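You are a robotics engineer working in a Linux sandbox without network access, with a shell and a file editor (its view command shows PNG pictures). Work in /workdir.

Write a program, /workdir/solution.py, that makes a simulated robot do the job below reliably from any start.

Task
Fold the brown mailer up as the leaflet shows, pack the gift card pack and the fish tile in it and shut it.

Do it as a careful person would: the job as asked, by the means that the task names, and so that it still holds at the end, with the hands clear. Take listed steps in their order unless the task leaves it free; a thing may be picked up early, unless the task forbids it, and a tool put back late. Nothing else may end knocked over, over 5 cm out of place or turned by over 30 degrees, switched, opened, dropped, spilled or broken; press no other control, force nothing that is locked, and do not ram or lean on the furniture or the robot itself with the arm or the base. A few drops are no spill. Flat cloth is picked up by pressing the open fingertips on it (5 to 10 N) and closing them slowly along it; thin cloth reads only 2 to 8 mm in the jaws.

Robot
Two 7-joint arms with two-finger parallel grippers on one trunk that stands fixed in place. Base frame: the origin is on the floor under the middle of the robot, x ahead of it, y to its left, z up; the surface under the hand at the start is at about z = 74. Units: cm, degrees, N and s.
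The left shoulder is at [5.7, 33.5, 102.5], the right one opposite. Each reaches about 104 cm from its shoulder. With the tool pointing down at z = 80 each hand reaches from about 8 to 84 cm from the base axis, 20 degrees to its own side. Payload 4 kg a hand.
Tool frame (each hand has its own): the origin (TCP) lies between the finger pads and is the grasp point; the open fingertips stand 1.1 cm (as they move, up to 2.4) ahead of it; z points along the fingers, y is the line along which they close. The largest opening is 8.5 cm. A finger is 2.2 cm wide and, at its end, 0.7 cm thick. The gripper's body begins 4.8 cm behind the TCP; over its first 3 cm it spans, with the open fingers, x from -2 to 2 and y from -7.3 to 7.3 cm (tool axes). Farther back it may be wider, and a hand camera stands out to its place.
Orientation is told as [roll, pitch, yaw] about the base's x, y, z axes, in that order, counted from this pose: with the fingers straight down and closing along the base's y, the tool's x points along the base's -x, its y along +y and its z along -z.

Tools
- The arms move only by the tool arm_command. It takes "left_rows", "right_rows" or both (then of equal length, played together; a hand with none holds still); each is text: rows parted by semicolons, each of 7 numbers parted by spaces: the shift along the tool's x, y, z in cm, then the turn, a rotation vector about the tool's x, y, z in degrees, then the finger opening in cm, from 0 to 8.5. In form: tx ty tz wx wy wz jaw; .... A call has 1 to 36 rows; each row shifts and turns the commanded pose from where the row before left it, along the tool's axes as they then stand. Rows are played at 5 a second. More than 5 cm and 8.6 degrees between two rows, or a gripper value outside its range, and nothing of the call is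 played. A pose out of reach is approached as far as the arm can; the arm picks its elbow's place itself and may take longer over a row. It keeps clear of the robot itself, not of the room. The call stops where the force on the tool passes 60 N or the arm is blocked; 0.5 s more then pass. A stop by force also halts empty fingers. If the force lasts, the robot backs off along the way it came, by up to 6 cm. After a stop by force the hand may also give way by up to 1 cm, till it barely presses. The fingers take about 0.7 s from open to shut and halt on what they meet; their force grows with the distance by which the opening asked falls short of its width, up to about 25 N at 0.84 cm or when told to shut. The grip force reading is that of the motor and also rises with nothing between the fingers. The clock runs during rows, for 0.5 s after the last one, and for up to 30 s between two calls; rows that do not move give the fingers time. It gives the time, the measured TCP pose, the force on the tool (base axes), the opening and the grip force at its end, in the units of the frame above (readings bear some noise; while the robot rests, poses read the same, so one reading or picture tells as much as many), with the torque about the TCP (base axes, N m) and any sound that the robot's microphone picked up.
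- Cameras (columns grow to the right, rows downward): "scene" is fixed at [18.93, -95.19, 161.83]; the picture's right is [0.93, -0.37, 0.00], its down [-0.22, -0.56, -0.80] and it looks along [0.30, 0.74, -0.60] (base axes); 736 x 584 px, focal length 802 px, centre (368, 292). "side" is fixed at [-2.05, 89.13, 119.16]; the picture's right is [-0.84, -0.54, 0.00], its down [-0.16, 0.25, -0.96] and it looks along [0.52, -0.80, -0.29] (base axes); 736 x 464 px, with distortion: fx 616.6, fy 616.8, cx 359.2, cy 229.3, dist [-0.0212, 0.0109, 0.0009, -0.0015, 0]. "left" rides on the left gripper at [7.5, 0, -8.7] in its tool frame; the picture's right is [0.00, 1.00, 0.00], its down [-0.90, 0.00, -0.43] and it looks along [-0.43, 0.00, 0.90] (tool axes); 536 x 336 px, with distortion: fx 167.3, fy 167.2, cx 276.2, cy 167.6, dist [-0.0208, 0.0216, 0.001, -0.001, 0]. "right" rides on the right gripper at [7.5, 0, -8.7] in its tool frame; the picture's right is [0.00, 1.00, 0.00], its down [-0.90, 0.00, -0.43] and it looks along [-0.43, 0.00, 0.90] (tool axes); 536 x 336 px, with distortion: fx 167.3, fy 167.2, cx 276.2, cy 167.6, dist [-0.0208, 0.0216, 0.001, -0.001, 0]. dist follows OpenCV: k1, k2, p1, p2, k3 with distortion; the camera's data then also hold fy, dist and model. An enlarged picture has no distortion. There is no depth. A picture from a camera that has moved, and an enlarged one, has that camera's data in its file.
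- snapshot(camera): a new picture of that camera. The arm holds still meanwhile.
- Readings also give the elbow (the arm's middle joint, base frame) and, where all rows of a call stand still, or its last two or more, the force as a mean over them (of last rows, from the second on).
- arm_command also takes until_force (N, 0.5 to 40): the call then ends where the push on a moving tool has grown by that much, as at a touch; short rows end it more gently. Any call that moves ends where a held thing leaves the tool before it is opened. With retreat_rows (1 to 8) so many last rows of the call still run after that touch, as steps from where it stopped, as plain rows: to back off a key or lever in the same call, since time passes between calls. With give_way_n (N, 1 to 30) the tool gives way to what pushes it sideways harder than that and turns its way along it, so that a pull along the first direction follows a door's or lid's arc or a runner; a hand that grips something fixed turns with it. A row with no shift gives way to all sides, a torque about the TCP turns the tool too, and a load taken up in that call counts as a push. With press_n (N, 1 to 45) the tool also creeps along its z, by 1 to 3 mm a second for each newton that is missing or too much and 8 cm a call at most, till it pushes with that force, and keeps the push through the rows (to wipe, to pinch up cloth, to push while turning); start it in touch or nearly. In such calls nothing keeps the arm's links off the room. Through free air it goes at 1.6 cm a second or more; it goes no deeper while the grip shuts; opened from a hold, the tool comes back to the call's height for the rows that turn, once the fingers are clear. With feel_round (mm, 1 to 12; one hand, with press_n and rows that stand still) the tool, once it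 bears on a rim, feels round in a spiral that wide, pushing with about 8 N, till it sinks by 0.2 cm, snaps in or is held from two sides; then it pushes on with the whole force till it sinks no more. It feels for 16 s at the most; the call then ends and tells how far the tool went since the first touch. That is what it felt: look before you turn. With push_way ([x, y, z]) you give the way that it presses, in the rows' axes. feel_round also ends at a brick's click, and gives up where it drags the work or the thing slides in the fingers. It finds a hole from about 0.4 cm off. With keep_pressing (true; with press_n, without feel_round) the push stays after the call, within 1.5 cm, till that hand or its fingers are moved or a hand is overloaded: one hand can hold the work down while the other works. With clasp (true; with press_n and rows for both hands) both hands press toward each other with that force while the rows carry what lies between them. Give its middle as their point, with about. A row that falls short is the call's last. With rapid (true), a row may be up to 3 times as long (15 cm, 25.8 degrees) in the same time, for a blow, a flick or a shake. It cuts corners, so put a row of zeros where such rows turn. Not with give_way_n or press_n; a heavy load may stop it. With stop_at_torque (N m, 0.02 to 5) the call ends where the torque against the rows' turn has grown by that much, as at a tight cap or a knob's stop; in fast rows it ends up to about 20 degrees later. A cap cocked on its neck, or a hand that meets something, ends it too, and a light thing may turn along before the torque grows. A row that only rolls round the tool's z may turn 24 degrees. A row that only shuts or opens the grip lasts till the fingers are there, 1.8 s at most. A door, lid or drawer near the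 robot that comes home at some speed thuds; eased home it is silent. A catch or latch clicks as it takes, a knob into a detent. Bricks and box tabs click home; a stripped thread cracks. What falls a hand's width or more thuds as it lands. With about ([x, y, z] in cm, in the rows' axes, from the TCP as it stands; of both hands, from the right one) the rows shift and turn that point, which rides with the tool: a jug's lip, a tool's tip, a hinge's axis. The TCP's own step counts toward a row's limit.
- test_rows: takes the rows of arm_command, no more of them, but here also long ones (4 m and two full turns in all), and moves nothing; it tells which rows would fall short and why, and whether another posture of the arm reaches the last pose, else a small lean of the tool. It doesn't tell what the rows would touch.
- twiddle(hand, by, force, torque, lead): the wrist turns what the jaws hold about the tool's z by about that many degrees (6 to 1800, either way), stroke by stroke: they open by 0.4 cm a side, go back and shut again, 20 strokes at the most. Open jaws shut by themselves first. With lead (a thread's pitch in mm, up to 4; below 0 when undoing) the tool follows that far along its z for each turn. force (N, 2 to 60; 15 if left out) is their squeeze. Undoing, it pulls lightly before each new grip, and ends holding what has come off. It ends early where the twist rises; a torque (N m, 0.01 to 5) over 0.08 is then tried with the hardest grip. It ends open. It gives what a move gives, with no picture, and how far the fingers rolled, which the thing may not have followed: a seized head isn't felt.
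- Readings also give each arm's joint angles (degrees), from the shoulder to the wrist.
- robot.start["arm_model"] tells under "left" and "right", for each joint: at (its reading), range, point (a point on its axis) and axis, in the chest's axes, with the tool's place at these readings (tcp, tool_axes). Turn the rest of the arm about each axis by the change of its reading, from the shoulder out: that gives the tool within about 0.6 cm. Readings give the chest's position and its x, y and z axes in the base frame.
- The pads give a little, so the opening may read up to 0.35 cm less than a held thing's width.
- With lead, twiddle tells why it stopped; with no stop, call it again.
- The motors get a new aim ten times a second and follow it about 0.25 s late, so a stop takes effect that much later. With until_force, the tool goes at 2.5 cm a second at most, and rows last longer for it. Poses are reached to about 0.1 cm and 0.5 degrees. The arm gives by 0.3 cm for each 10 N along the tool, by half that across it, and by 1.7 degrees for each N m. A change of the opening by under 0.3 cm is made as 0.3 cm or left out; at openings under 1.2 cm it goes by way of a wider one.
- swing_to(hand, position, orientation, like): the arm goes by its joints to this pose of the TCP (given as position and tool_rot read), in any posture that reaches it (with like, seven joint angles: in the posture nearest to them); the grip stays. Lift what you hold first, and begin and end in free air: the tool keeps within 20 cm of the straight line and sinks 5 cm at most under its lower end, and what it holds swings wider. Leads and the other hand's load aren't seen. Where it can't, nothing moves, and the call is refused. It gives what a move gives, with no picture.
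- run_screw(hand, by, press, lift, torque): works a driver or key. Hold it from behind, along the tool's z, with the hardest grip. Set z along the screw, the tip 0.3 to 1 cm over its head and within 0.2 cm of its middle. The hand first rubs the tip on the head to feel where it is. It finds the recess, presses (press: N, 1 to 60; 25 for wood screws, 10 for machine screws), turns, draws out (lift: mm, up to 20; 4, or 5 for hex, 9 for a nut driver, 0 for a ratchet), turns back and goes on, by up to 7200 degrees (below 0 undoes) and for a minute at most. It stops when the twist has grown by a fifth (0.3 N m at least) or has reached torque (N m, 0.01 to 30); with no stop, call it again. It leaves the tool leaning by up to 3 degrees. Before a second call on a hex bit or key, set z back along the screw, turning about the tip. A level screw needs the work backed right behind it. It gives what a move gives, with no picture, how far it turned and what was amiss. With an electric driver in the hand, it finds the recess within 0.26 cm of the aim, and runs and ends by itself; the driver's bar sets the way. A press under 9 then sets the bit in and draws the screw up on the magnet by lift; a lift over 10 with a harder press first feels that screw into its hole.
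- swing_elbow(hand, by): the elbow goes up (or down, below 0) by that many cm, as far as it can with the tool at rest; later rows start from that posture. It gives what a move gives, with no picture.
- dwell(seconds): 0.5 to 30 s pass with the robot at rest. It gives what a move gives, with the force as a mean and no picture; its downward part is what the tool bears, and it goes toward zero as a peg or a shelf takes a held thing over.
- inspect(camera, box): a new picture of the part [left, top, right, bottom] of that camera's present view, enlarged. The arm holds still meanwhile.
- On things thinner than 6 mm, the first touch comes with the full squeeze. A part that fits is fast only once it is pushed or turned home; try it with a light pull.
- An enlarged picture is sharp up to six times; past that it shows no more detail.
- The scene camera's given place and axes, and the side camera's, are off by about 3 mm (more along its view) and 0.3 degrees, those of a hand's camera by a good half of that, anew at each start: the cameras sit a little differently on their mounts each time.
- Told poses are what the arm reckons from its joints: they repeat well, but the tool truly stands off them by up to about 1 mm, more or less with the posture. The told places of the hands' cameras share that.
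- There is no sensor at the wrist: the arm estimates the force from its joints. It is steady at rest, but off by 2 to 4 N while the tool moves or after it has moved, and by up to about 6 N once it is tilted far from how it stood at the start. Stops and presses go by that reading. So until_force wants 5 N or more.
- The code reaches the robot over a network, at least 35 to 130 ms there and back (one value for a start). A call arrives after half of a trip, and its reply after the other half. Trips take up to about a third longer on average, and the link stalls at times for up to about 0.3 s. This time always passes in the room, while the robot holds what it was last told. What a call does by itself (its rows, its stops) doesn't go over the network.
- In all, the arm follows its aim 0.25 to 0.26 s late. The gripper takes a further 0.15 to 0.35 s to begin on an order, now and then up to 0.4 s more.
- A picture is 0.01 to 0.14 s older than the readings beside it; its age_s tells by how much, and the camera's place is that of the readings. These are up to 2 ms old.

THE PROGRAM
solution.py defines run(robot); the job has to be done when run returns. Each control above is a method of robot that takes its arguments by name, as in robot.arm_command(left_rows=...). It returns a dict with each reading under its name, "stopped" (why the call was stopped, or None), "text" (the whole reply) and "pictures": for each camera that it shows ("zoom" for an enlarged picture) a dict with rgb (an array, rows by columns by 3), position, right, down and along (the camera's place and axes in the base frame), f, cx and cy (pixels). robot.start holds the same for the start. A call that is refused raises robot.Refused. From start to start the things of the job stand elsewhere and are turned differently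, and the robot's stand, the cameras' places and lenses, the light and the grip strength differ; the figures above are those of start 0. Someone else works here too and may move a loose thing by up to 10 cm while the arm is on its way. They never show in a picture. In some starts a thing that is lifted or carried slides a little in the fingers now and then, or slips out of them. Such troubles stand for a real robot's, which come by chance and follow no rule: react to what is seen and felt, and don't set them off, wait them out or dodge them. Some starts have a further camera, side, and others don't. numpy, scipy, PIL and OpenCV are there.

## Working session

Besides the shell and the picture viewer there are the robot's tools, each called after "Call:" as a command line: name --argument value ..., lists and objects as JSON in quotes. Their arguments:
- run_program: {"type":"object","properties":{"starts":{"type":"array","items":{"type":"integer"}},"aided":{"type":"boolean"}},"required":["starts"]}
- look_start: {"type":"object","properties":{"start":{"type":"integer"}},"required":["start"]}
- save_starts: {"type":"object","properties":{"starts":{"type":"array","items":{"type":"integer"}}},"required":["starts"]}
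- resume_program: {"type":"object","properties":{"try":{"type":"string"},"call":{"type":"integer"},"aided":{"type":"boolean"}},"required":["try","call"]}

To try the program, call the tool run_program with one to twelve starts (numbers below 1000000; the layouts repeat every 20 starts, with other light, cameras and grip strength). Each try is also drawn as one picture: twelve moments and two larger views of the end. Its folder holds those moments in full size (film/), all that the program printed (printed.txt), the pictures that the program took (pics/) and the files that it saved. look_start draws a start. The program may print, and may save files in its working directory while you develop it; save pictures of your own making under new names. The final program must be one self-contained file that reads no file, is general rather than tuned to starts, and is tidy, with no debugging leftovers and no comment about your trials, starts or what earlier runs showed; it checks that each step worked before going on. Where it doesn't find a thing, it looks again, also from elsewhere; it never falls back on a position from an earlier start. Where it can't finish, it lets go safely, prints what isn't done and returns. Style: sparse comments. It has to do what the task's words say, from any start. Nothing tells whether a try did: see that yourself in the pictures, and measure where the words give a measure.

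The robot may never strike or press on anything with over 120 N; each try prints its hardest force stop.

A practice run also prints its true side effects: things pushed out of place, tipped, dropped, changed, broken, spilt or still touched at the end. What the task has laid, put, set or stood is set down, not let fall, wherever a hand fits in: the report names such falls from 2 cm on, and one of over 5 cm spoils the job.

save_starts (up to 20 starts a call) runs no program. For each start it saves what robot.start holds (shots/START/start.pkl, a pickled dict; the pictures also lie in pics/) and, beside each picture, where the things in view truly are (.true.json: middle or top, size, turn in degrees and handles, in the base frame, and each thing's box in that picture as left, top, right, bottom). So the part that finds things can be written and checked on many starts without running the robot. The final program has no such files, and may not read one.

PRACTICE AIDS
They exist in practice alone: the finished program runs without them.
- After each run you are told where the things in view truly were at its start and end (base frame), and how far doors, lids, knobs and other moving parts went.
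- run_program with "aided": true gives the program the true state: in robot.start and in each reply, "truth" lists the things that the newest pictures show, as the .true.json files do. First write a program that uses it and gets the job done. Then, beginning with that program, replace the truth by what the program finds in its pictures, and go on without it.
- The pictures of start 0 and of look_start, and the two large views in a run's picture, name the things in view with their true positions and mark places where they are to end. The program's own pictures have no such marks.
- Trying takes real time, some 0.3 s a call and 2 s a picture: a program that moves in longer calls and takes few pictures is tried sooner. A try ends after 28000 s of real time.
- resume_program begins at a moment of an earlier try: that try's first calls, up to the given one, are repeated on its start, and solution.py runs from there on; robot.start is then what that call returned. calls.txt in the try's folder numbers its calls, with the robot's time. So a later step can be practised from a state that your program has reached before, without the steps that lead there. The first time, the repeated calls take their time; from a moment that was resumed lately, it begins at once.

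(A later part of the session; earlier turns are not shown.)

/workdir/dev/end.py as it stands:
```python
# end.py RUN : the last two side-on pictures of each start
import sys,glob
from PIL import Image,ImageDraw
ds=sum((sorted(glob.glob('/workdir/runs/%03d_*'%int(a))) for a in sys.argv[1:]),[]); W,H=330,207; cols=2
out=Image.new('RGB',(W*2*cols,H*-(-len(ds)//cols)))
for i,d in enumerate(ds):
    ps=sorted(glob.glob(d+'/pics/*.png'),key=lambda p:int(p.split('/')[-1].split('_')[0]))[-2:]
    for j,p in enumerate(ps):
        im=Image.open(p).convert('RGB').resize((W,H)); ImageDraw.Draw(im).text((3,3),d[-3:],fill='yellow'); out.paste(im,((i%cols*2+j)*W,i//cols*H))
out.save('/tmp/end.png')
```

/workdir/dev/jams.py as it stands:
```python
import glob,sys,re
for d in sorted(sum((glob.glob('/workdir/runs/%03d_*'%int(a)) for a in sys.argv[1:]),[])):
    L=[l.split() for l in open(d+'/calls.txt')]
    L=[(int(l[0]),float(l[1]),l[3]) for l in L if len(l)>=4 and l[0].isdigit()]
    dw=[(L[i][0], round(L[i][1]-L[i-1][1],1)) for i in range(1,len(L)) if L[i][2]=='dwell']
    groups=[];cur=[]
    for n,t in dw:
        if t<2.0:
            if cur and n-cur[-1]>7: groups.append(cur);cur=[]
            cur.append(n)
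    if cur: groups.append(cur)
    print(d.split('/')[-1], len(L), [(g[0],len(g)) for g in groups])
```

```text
truly, parts that move: brown mailer right lid wing turns from 90 (shut) to 0 (open) degrees: 0 at the start, 0 to 166.4 on the way, 97.2 at the end; brown mailer left inner wall turns from 90 (shut) to 0 (open) degrees: 0 at the start, 0 to 130.8 on the way, 87.4 at the end; brown mailer left wall top turns from 90 (shut) to 0 (open) degrees: 0 at the start, -4.5 to 93.7 on the way, 92 at the end; brown mailer left back ear turns from 90 (shut) to 0 (open) degrees: 0 at the start, -35.6 to 140.5 on the way, 89.6 at the end; brown mailer left outer wall turns from 90 (shut) to 0 (open) degrees: 0 at the start, -0.1 to 90.5 on the way, 89.6 at the end; brown mailer tuck flap turns from 90 (shut) to 0 (open) degrees: -0 at the start, -0 to 115.2 on the way, 88.6 at the end; brown mailer right back ear turns from 90 (shut) to 0 (open) degrees: 0 at the start, -35.6 to 146.1 on the way, 89.6 at the end; brown mailer left lid wing turns from 90 (shut) to 0 (open) degrees: 0 at the start, 0 to 158.4 on the way, 92.7 at the end
The mailer is folded, packed and shut.

start 416: the program ran to its end; ended at 749 s after 382 calls; force stops 0; side effects: none; picture: runs/097_start416/film.png
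truly, at the start (base frame, cm): brown mailer middle [46.9, -1.2, 74.1], turned -82.0 degrees; gift card pack middle [61.4, -31.4, 74.8], turned -83.0 degrees; brown mailer inside top [47.3, -1.2, 74.3], turned -82.0 degrees; fish tile middle [58.8, 24.5, 74.8], turned -2.0 degrees; brown mailer right inner wall middle [49.7, -20.6, 74.1], turned to 0.0 degrees (shut 90.0, open 0.0); brown mailer right wall top middle [49.2, -17.3, 74.1], turned to 0.0 degrees (shut 90.0, open 0.0); brown mailer right outer wall middle [48.7, -14.0, 74.1], turned to 0.0 degrees (shut 90.0, open 0.0); brown mailer right back ear middle [57.6, -12.0, 74.1], turned to 0.0 degrees (shut 90.0, open 0.0); brown mailer right front ear middle [39.7, -14.6, 74.1], turned to -0.0 degrees (shut 90.0, open 0.0); brown mailer left inner wall middle [44.1, 18.2, 74.1], turned to 0.0 degrees (shut 90.0, open 0.0); brown mailer left wall top middle [44.6, 14.9, 74.1], turned to 0.0 degrees (shut 90.0, open 0.0); brown mailer left back ear middle [54.1, 12.2, 74.1], turned to 0.0 degrees (shut 90.0, open 0.0); brown mailer left outer wall middle [45.1, 11.5, 74.1], turned to 0.0 degrees (shut 90.0, open 0.0); brown mailer right lid wing middle [66.6, -9.5, 74.1], turned to 0.0 degrees (shut 90.0, open 0.0); brown mailer left lid wing middle [63.5, 12.2, 74.1], turned to 0.0 degrees (shut 90.0, open 0.0); brown mailer back wall middle [56.0, 0.1, 74.1], turned to -0.0 degrees (shut 90.0, open 0.0)
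truly, at the end (base frame, cm): brown mailer middle [39.9, -0.2, 74.1], turned -95.0 degrees; gift card pack middle [39.4, -3.9, 75.1], turned -94.0 degrees; brown mailer inside top [40.3, -0.2, 74.3], turned -95.0 degrees; fish tile middle [40.3, 3.8, 75.1], turned -96.0 degrees; brown mailer left wall top middle [40.7, 9.3, 80.2], turned to 92.4 degrees (shut 90.0, open 0.0); brown mailer right wall top middle [39.1, -9.7, 80.2], turned to 92.9 degrees (shut 90.0, open 0.0); brown mailer right back ear middle [42.5, -10.0, 77.0], turned to 89.6 degrees (shut 90.0, open 0.0); brown mailer right lid wing middle [39.2, -8.7, 77.8], turned to 93.8 degrees (shut 90.0, open 0.0); brown mailer right outer wall middle [39.1, -10.0, 77.2], turned to 89.6 degrees (shut 90.0, open 0.0); brown mailer left outer wall middle [40.8, 9.6, 77.2], turned to 89.6 degrees (shut 90.0, open 0.0); brown mailer left lid wing middle [40.7, 8.3, 77.8], turned to 93.5 degrees (shut 90.0, open 0.0); brown mailer left back ear middle [44.1, 9.0, 77.0], turned to 89.6 degrees (shut 90.0, open 0.0); brown mailer right inner wall middle [39.2, -9.3, 77.2], turned to 86.5 degrees (shut 90.0, open 0.0); brown mailer left inner wall middle [40.7, 8.9, 77.2], turned to 86.9 degrees (shut 90.0, open 0.0); brown mailer left front ear middle [37.3, 9.6, 77.1], turned to 89.5 degrees (shut 90.0, open 0.0); brown mailer right front ear middle [35.7, -9.4, 77.1], turned to 89.5 degrees (shut 90.0, open 0.0)
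truly, parts that move: brown mailer right inner wall turns from 90 (shut) to 0 (open) degrees: 0 at the start, 0 to 121.9 on the way, 86.5 at the end; brown mailer right wall top turns from 90 (shut) to 0 (open) degrees: 0 at the start, -3.1 to 94 on the way, 92.9 at the end; brown mailer right outer wall turns from 90 (shut) to 0 (open) degrees: 0 at the start, -0.1 to 90.6 on the way, 89.6 at the end; brown mailer right back ear turns from 90 (shut) to 0 (open) degrees: 0 at the start, -34.7 to 142.4 on the way, 89.6 at the end; brown mailer right front ear turns from 90 (shut) to 0 (open) degrees: -0 at the start, -18.5 to 146.2 on the way, 89.5 at the end; brown mailer left inner wall turns from 90 (shut) to 0 (open) degrees: 0 at the start, 0 to 131.2 on the way, 86.9 at the end; brown mailer left wall top turns from 90 (shut) to 0 (open) degrees: 0 at the start, -3.3 to 93.9 on the way, 92.4 at the end; brown mailer left back ear turns from 90 (shut) to 0 (open) degrees: 0 at the start, -34.7 to 143.5 on the way, 89.6 at the end
The mailer is folded, packed and shut.

start 417: the program ran to its end; ended at 728 s after 359 calls; force stops 0; side effects: none; picture: runs/097_start417/film.png
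truly, at the start (base frame, cm): brown mailer middle [39.3, -6.1, 74.1], turned -71.0 degrees; gift card pack middle [58.8, -28.5, 74.8], turned -33.0 degrees; brown mailer inside top [39.7, -6.0, 74.3], turned -71.0 degrees; fish tile middle [60.6, 26.3, 74.8], turned -172.0 degrees; brown mailer right inner wall middle [45.6, -24.7, 74.1], turned to 0.0 degrees (shut 90.0, open 0.0); brown mailer right wall top middle [44.5, -21.6, 74.1], turned to 0.0 degrees (shut 90.0, open 0.0); brown mailer left lid wing middle [53.3, 10.1, 74.1], turned to 0.0 degrees (shut 90.0, open 0.0); brown mailer right outer wall middle [43.4, -18.4, 74.1], turned to 0.0 degrees (shut 90.0, open 0.0); brown mailer right back ear middle [51.8, -14.9, 74.1], turned to 0.0 degrees (shut 90.0, open 0.0); brown mailer left back ear middle [44.0, 8.3, 74.1], turned to 0.0 degrees (shut 90.0, open 0.0); brown mailer right front ear middle [34.6, -20.6, 74.1], turned to -0.0 degrees (shut 90.0, open 0.0); brown mailer right lid wing middle [60.2, -10.7, 74.1], turned to 0.0 degrees (shut 90.0, open 0.0); brown mailer lid middle [56.6, -0.3, 74.1], turned to -0.0 degrees (shut 90.0, open 0.0); brown mailer tuck flap middle [64.9, 2.4, 74.1], turned to -0.0 degrees (shut 90.0, open 0.0); brown mailer back wall middle [48.1, -3.2, 74.1], turned to -0.0 degrees (shut 90.0, open 0.0); brown mailer left wall top middle [34.2, 9.3, 74.1], turned to 0.0 degrees (shut 90.0, open 0.0)
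truly, at the end (base frame, cm): brown mailer middle [41.4, -0.3, 74.1], turned -93.0 degrees; gift card pack middle [41.5, -4.0, 75.1], turned 88.0 degrees; brown mailer inside top [41.8, -0.3, 74.3], turned -93.0 degrees; fish tile middle [41.6, 3.6, 75.1], turned 87.0 degrees; brown mailer right wall top middle [40.8, -9.8, 80.2], turned to 92.6 degrees (shut 90.0, open 0.0); brown mailer left wall top middle [41.9, 9.2, 80.2], turned to 92.0 degrees (shut 90.0, open 0.0); brown mailer right back ear middle [44.2, -9.9, 77.0], turned to 89.6 degrees (shut 90.0, open 0.0); brown mailer right lid wing middle [40.9, -8.8, 77.8], turned to 94.6 degrees (shut 90.0, open 0.0); brown mailer right outer wall middle [40.8, -10.1, 77.2], turned to 89.6 degrees (shut 90.0, open 0.0); brown mailer left outer wall middle [41.9, 9.6, 77.2], turned to 89.6 degrees (shut 90.0, open 0.0); brown mailer left lid wing middle [41.8, 8.2, 77.8], turned to 95.1 degrees (shut 90.0, open 0.0); brown mailer left back ear middle [45.2, 9.0, 77.0], turned to 89.6 degrees (shut 90.0, open 0.0); brown mailer right inner wall middle [40.9, -9.4, 77.2], turned to 86.7 degrees (shut 90.0, open 0.0); brown mailer left inner wall middle [41.9, 8.9, 77.2], turned to 87.3 degrees (shut 90.0, open 0.0); brown mailer left front ear middle [38.4, 9.4, 77.1], turned to 89.5 degrees (shut 90.0, open 0.0); brown mailer right front ear middle [37.4, -9.6, 77.1], turned to 89.5 degrees (shut 90.0, open 0.0)
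truly, parts that move: brown mailer right inner wall turns from 90 (shut) to 0 (open) degrees: 0 at the start, 0 to 127.5 on the way, 86.7 at the end; brown mailer right wall top turns from 90 (shut) to 0 (open) degrees: 0 at the start, -3.1 to 93.8 on the way, 92.6 at the end; brown mailer left lid wing turns from 90 (shut) to 0 (open) degrees: 0 at the start, 0 to 162.5 on the way, 95.1 at the end; brown mailer right outer wall turns from 90 (shut) to 0 (open) degrees: 0 at the start, -0.1 to 90.5 on the way, 89.6 at the end; brown mailer right back ear turns from 90 (shut) to 0 (open) degrees: 0 at the start, -49.1 to 148.6 on the way, 89.6 at the end; brown mailer left back ear turns from 90 (shut) to 0 (open) degrees: 0 at the start, -49.1 to 141.6 on the way, 89.6 at the end; brown mailer right front ear turns from 90 (shut) to 0 (open) degrees: -0 at the start, -18.6 to 147.7 on the way, 89.5 at the end; brown mailer right lid wing turns from 90 (shut) to 0 (open) degrees: 0 at the start, 0 to 161.7 on the way, 94.6 at the end
The mailer is folded, packed and shut.

start 418: the program ran to its end; ended at 760 s after 375 calls; force stops 0; side effects: none; picture: runs/097_start418/film.png
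truly, at the start (base frame, cm): brown mailer middle [56.5, -11.8, 74.1], turned 2.0 degrees; gift card pack middle [60.4, -35.3, 74.8], turned -9.0 degrees; brown mailer inside top [56.5, -11.4, 74.3], turned 2.0 degrees; fish tile middle [69.3, 25.2, 74.8], turned -137.0 degrees; brown mailer left front ear middle [44.5, -21.2, 74.1], turned to -0.0 degrees (shut 90.0, open 0.0); brown mailer front wall middle [56.8, -20.9, 74.1], turned to 0.0 degrees (shut 90.0, open 0.0); brown mailer left lid wing middle [44.9, 6.2, 74.1], turned to 0.0 degrees (shut 90.0, open 0.0); brown mailer left outer wall middle [43.6, -12.2, 74.1], turned to 0.0 degrees (shut 90.0, open 0.0); brown mailer tuck flap middle [55.6, 15.1, 74.1], turned to -0.0 degrees (shut 90.0, open 0.0); brown mailer left wall top middle [40.2, -12.3, 74.1], turned to 0.0 degrees (shut 90.0, open 0.0); brown mailer right front ear middle [69.0, -20.4, 74.1], turned to -0.0 degrees (shut 90.0, open 0.0); brown mailer lid middle [55.9, 6.5, 74.1], turned to -0.0 degrees (shut 90.0, open 0.0); brown mailer left inner wall middle [36.9, -12.4, 74.1], turned to 0.0 degrees (shut 90.0, open 0.0); brown mailer left back ear middle [43.9, -3.1, 74.1], turned to 0.0 degrees (shut 90.0, open 0.0); brown mailer right outer wall middle [69.4, -11.3, 74.1], turned to 0.0 degrees (shut 90.0, open 0.0); brown mailer back wall middle [56.2, -2.5, 74.1], turned to -0.0 degrees (shut 90.0, open 0.0)
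truly, at the end (base frame, cm): brown mailer middle [38.9, 0.0, 74.1], turned -95.0 degrees; gift card pack middle [38.5, -3.6, 75.1], turned 85.0 degrees; brown mailer inside top [39.3, -0.1, 74.3], turned -95.0 degrees; fish tile middle [39.1, 3.8, 75.1], turned 84.0 degrees; brown mailer left wall top middle [39.6, 9.5, 80.2], turned to 92.1 degrees (shut 90.0, open 0.0); brown mailer right wall top middle [38.1, -9.5, 80.2], turned to 92.4 degrees (shut 90.0, open 0.0); brown mailer left lid wing middle [39.6, 8.5, 77.8], turned to 93.0 degrees (shut 90.0, open 0.0); brown mailer left outer wall middle [39.7, 9.8, 77.2], turned to 89.6 degrees (shut 90.0, open 0.0); brown mailer right back ear middle [41.4, -9.8, 77.0], turned to 89.6 degrees (shut 90.0, open 0.0); brown mailer right lid wing middle [38.2, -8.5, 77.8], turned to 95.6 degrees (shut 90.0, open 0.0); brown mailer right outer wall middle [38.1, -9.8, 77.2], turned to 89.6 degrees (shut 90.0, open 0.0); brown mailer left back ear middle [43.0, 9.2, 77.0], turned to 89.6 degrees (shut 90.0, open 0.0); brown mailer left inner wall middle [39.6, 9.1, 77.2], turned to 87.2 degrees (shut 90.0, open 0.0); brown mailer right inner wall middle [38.1, -9.1, 77.2], turned to 87.0 degrees (shut 90.0, open 0.0); brown mailer left front ear middle [36.2, 9.7, 77.1], turned to 89.5 degrees (shut 90.0, open 0.0); brown mailer right front ear middle [34.6, -9.2, 77.1], turned to 89.5 degrees (shut 90.0, open 0.0)
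truly, parts that move: brown mailer left front ear turns from 90 (shut) to 0 (open) degrees: -0 at the start, -18.3 to 148.5 on the way, 89.5 at the end; brown mailer front wall turns from 90 (shut) to 0 (open) degrees: 0 at the start, 0 to 144.5 on the way, 89.1 at the end; brown mailer left lid wing turns from 90 (shut) to 0 (open) degrees: 0 at the start, 0 to 159.2 on the way, 93 at the end; brown mailer left outer wall turns from 90 (shut) to 0 (open) degrees: 0 at the start, -0.1 to 90.5 on the way, 89.6 at the end; brown mailer tuck flap turns from 90 (shut) to 0 (open) degrees: -0 at the start, -0 to 115.8 on the way, 88.6 at the end; brown mailer left wall top turns from 90 (shut) to 0 (open) degrees: 0 at the start, -3.2 to 93.6 on the way, 92.1 at the end; brown mailer right front ear turns from 90 (shut) to 0 (open) degrees: -0 at the start, -18.3 to 149.4 on the way, 89.5 at the end; brown mailer lid turns from 90 (shut) to 0 (open) degrees: -0 at the start, -49.4 to 91 on the way, 91 at the end
The mailer is folded, packed and shut.

start 419: the program ran to its end; ended at 729 s after 371 calls; force stops 0; side effects: none; picture: runs/097_start419/film.png
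truly, at the start (base frame, cm): brown mailer middle [42.6, 3.6, 74.1], turned -90.0 degrees; gift card pack middle [72.9, -19.6, 74.8], turned 13.0 degrees; brown mailer inside top [43.0, 3.6, 74.3], turned -90.0 degrees; fish tile middle [68.4, 24.0, 74.8], turned 93.0 degrees; brown mailer right back ear middle [51.7, -8.6, 74.1], turned to 0.0 degrees (shut 90.0, open 0.0); brown mailer right wall top middle [42.6, -12.6, 74.1], turned to 0.0 degrees (shut 90.0, open 0.0); brown mailer right inner wall middle [42.5, -16.0, 74.1], turned to 0.0 degrees (shut 90.0, open 0.0); brown mailer right lid wing middle [61.0, -7.4, 74.1], turned to 0.0 degrees (shut 90.0, open 0.0); brown mailer right outer wall middle [42.6, -9.3, 74.1], turned to 0.0 degrees (shut 90.0, open 0.0); brown mailer left inner wall middle [42.7, 23.3, 74.1], turned to 0.0 degrees (shut 90.0, open 0.0); brown mailer left wall top middle [42.7, 19.9, 74.1], turned to 0.0 degrees (shut 90.0, open 0.0); brown mailer back wall middle [51.9, 3.6, 74.1], turned to -0.0 degrees (shut 90.0, open 0.0); brown mailer left outer wall middle [42.7, 16.5, 74.1], turned to 0.0 degrees (shut 90.0, open 0.0); brown mailer left back ear middle [51.8, 15.8, 74.1], turned to 0.0 degrees (shut 90.0, open 0.0); brown mailer lid middle [60.9, 3.5, 74.1], turned to -0.0 degrees (shut 90.0, open 0.0); brown mailer right front ear middle [33.5, -8.5, 74.1], turned to -0.0 degrees (shut 90.0, open 0.0)
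truly, at the end (base frame, cm): brown mailer middle [38.6, 0.1, 74.1], turned -96.0 degrees; gift card pack middle [38.1, -3.8, 75.1], turned 85.0 degrees; brown mailer inside top [39.0, 0.1, 74.3], turned -96.0 degrees; fish tile middle [39.0, 3.8, 75.1], turned 84.0 degrees; brown mailer left wall top middle [39.6, 9.6, 80.2], turned to 92.1 degrees (shut 90.0, open 0.0); brown mailer right wall top middle [37.6, -9.3, 80.2], turned to 92.4 degrees (shut 90.0, open 0.0); brown mailer right back ear middle [40.9, -9.7, 77.0], turned to 89.6 degrees (shut 90.0, open 0.0); brown mailer left outer wall middle [39.7, 9.9, 77.2], turned to 89.6 degrees (shut 90.0, open 0.0); brown mailer left lid wing middle [39.5, 8.6, 77.8], turned to 94.7 degrees (shut 90.0, open 0.0); brown mailer right lid wing middle [37.7, -8.3, 77.8], turned to 94.6 degrees (shut 90.0, open 0.0); brown mailer right outer wall middle [37.5, -9.7, 77.2], turned to 89.6 degrees (shut 90.0, open 0.0); brown mailer left inner wall middle [39.6, 9.2, 77.2], turned to 87.2 degrees (shut 90.0, open 0.0); brown mailer left back ear middle [43.0, 9.2, 77.0], turned to 89.6 degrees (shut 90.0, open 0.0); brown mailer right inner wall middle [37.6, -9.0, 77.2], turned to 86.9 degrees (shut 90.0, open 0.0); brown mailer left front ear middle [36.2, 10.0, 77.1], turned to 89.5 degrees (shut 90.0, open 0.0); brown mailer right front ear middle [34.1, -8.9, 77.1], turned to 89.5 degrees (shut 90.0, open 0.0)
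truly, parts that move: brown mailer right back ear turns from 90 (shut) to 0 (open) degrees: 0 at the start, -30.7 to 144.3 on the way, 89.6 at the end; brown mailer right wall top turns from 90 (shut) to 0 (open) degrees: 0 at the start, -3.1 to 93.5 on the way, 92.4 at the end; brown mailer right inner wall turns from 90 (shut) to 0 (open) degrees: 0 at the start, 0 to 129.4 on the way, 86.9 at the end; brown mailer right lid wing turns from 90 (shut) to 0 (open) degrees: 0 at the start, 0 to 161.9 on the way, 94.6 at the end; brown mailer right outer wall turns from 90 (shut) to 0 (open) degrees: 0 at the start, -0.1 to 90.9 on the way, 89.6 at the end; brown mailer left inner wall turns from 90 (shut) to 0 (open) degrees: 0 at the start, 0 to 132.3 on the way, 87.2 at the end; brown mailer left wall top turns from 90 (shut) to 0 (open) degrees: 0 at the start, -3.4 to 93.8 on the way, 92.1 at the end; brown mailer back wall turns from 90 (shut) to 0 (open) degrees: -0 at the start, -0.1 to 147.7 on the way, 91.2 at the end
The mailer is folded, packed and shut.
```

```bash
cd /workdir; python3 dev/end.py 97; python3 dev/jams.py 97; cmp solution.py /tmp/final_v4.py && cmp solution.py runs/097_start419/solution.py && echo same; grep -nE "truth|open\(|pickle|imwrite|\.save\(|debug|start [0-9]" solution.py; python3 -m pyflakes solution.py 2>&1 | head; grep -c '#' solution.py; wc -l solution.py
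```

```text
097_start410 400 [(185, 9), (261, 2)]
097_start411 369 [(177, 2), (228, 2)]
097_start412 374 [(180, 1), (227, 2)]
097_start413 391 [(195, 2), (250, 2)]
097_start414 394 [(194, 3), (250, 1)]
097_start415 391 [(190, 3), (249, 1)]
097_start416 382 [(177, 3), (249, 1)]
097_start417 359 [(165, 2), (176, 1), (224, 2)]
097_start418 375 [(179, 2), (189, 1), (235, 2)]
097_start419 371 [(176, 2), (227, 2)]
same
python3.13: No module named pyflakes
12
1393 solution.py
```

View /tmp/end.png

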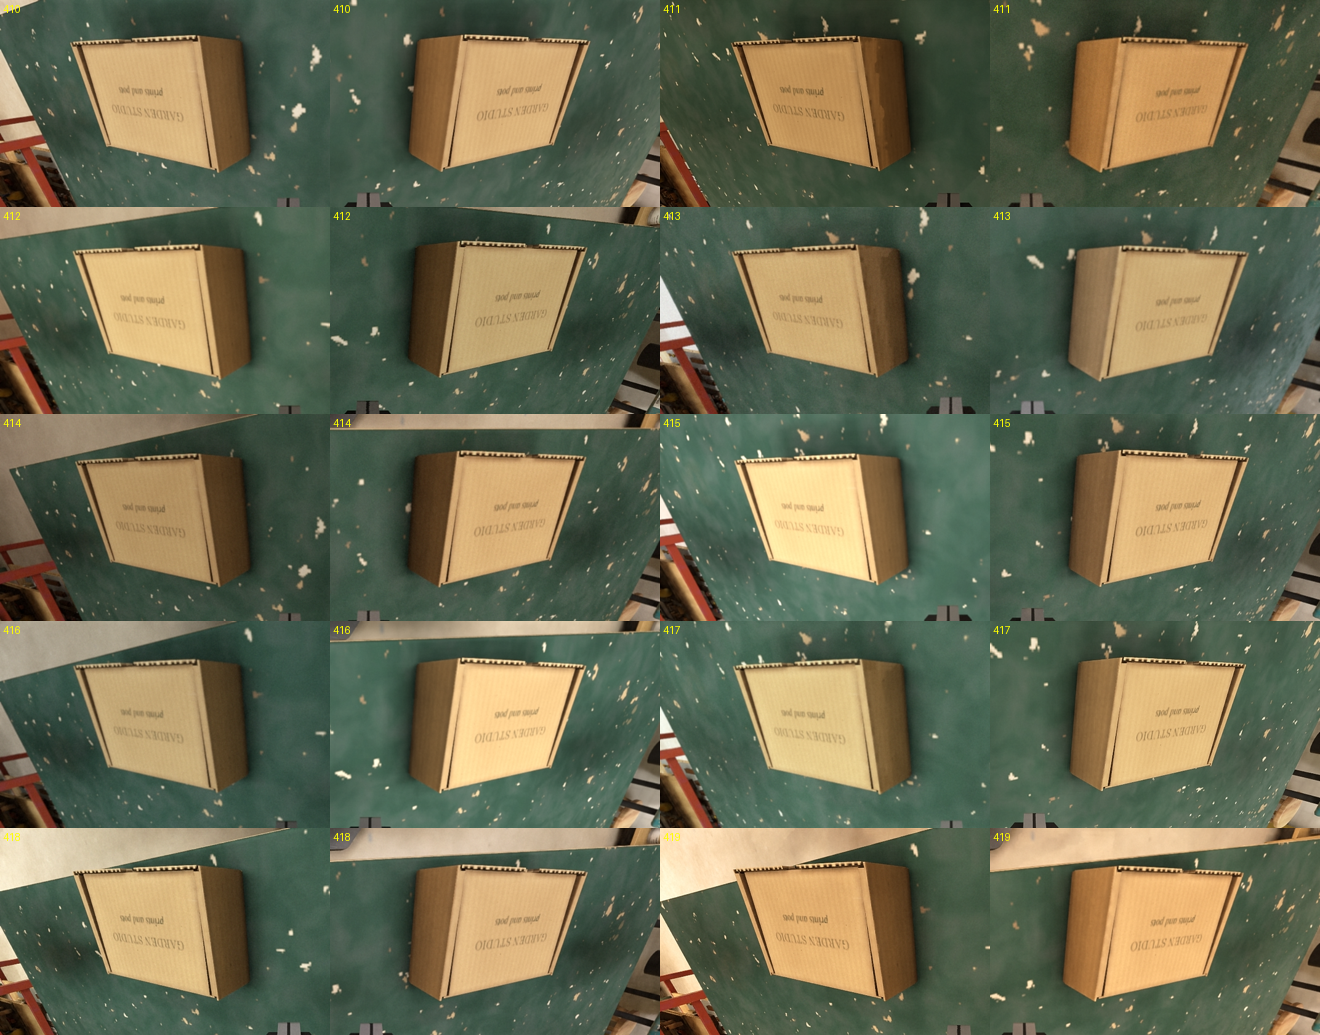

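```bash
cd /workdir; grep -nE '#|print\(' solution.py | cut -c1-150; python3 -c "import ast;ast.parse(open('solution.py').read());print('parses')"; grep -nE '^(import|from) ' solution.py; grep -H . runs/09[67]_start*/printed.txt | grep -v 'folded, packed and shut'
```

```text
16:POSTURE = [-15, 20, -50, 80, 17, 85, 143]  # joint angles of an arm that has room to turn either way
17:BULGES = np.array([(10, 0, -11), (0, 7.3, -8), (0, -7.3, -8), (-9, 0, -17)])  # where a hand stands out, in tool axes
173:            print('The %s arm keeps its posture: %s' % (hand, reason))
224:            # A stop slackens both arms, so a hand that holds the work down has to press again.
396:        # Blur spreads the bright card's hue over the table, so their border is drawn at half brightness.
604:    # Seeing
726:    # Where the mailer lies for each part of the work
750:    # The two things to be packed
905:        # A thing that has slipped may lie face down, and then it shows plain white.
909:    # Folding
1094:            # A loose side springs against the fingers, which would take the mailer up with them.
1164:            # With the tabs home, the pinch would only keep the ridge from settling.
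1292:    # The course of the job
1320:                print('%s: %s' % (what, trouble))
1390:        print('The mailer is folded, packed and shut.')
1393:        print('Stopped: %s. Not done: %s.' % (reason, ', '.join(left)))
parses
6:import re
7:from itertools import chain
9:import cv2
10:import numpy as np
11:from scipy.spatial.transform import Rotation
runs/096_start400/printed.txt:setting the fish tile aside: the fish tile is not in the fingers
runs/096_start403/printed.txt:packing the gift card pack: the gift card pack is not in the fingers
```

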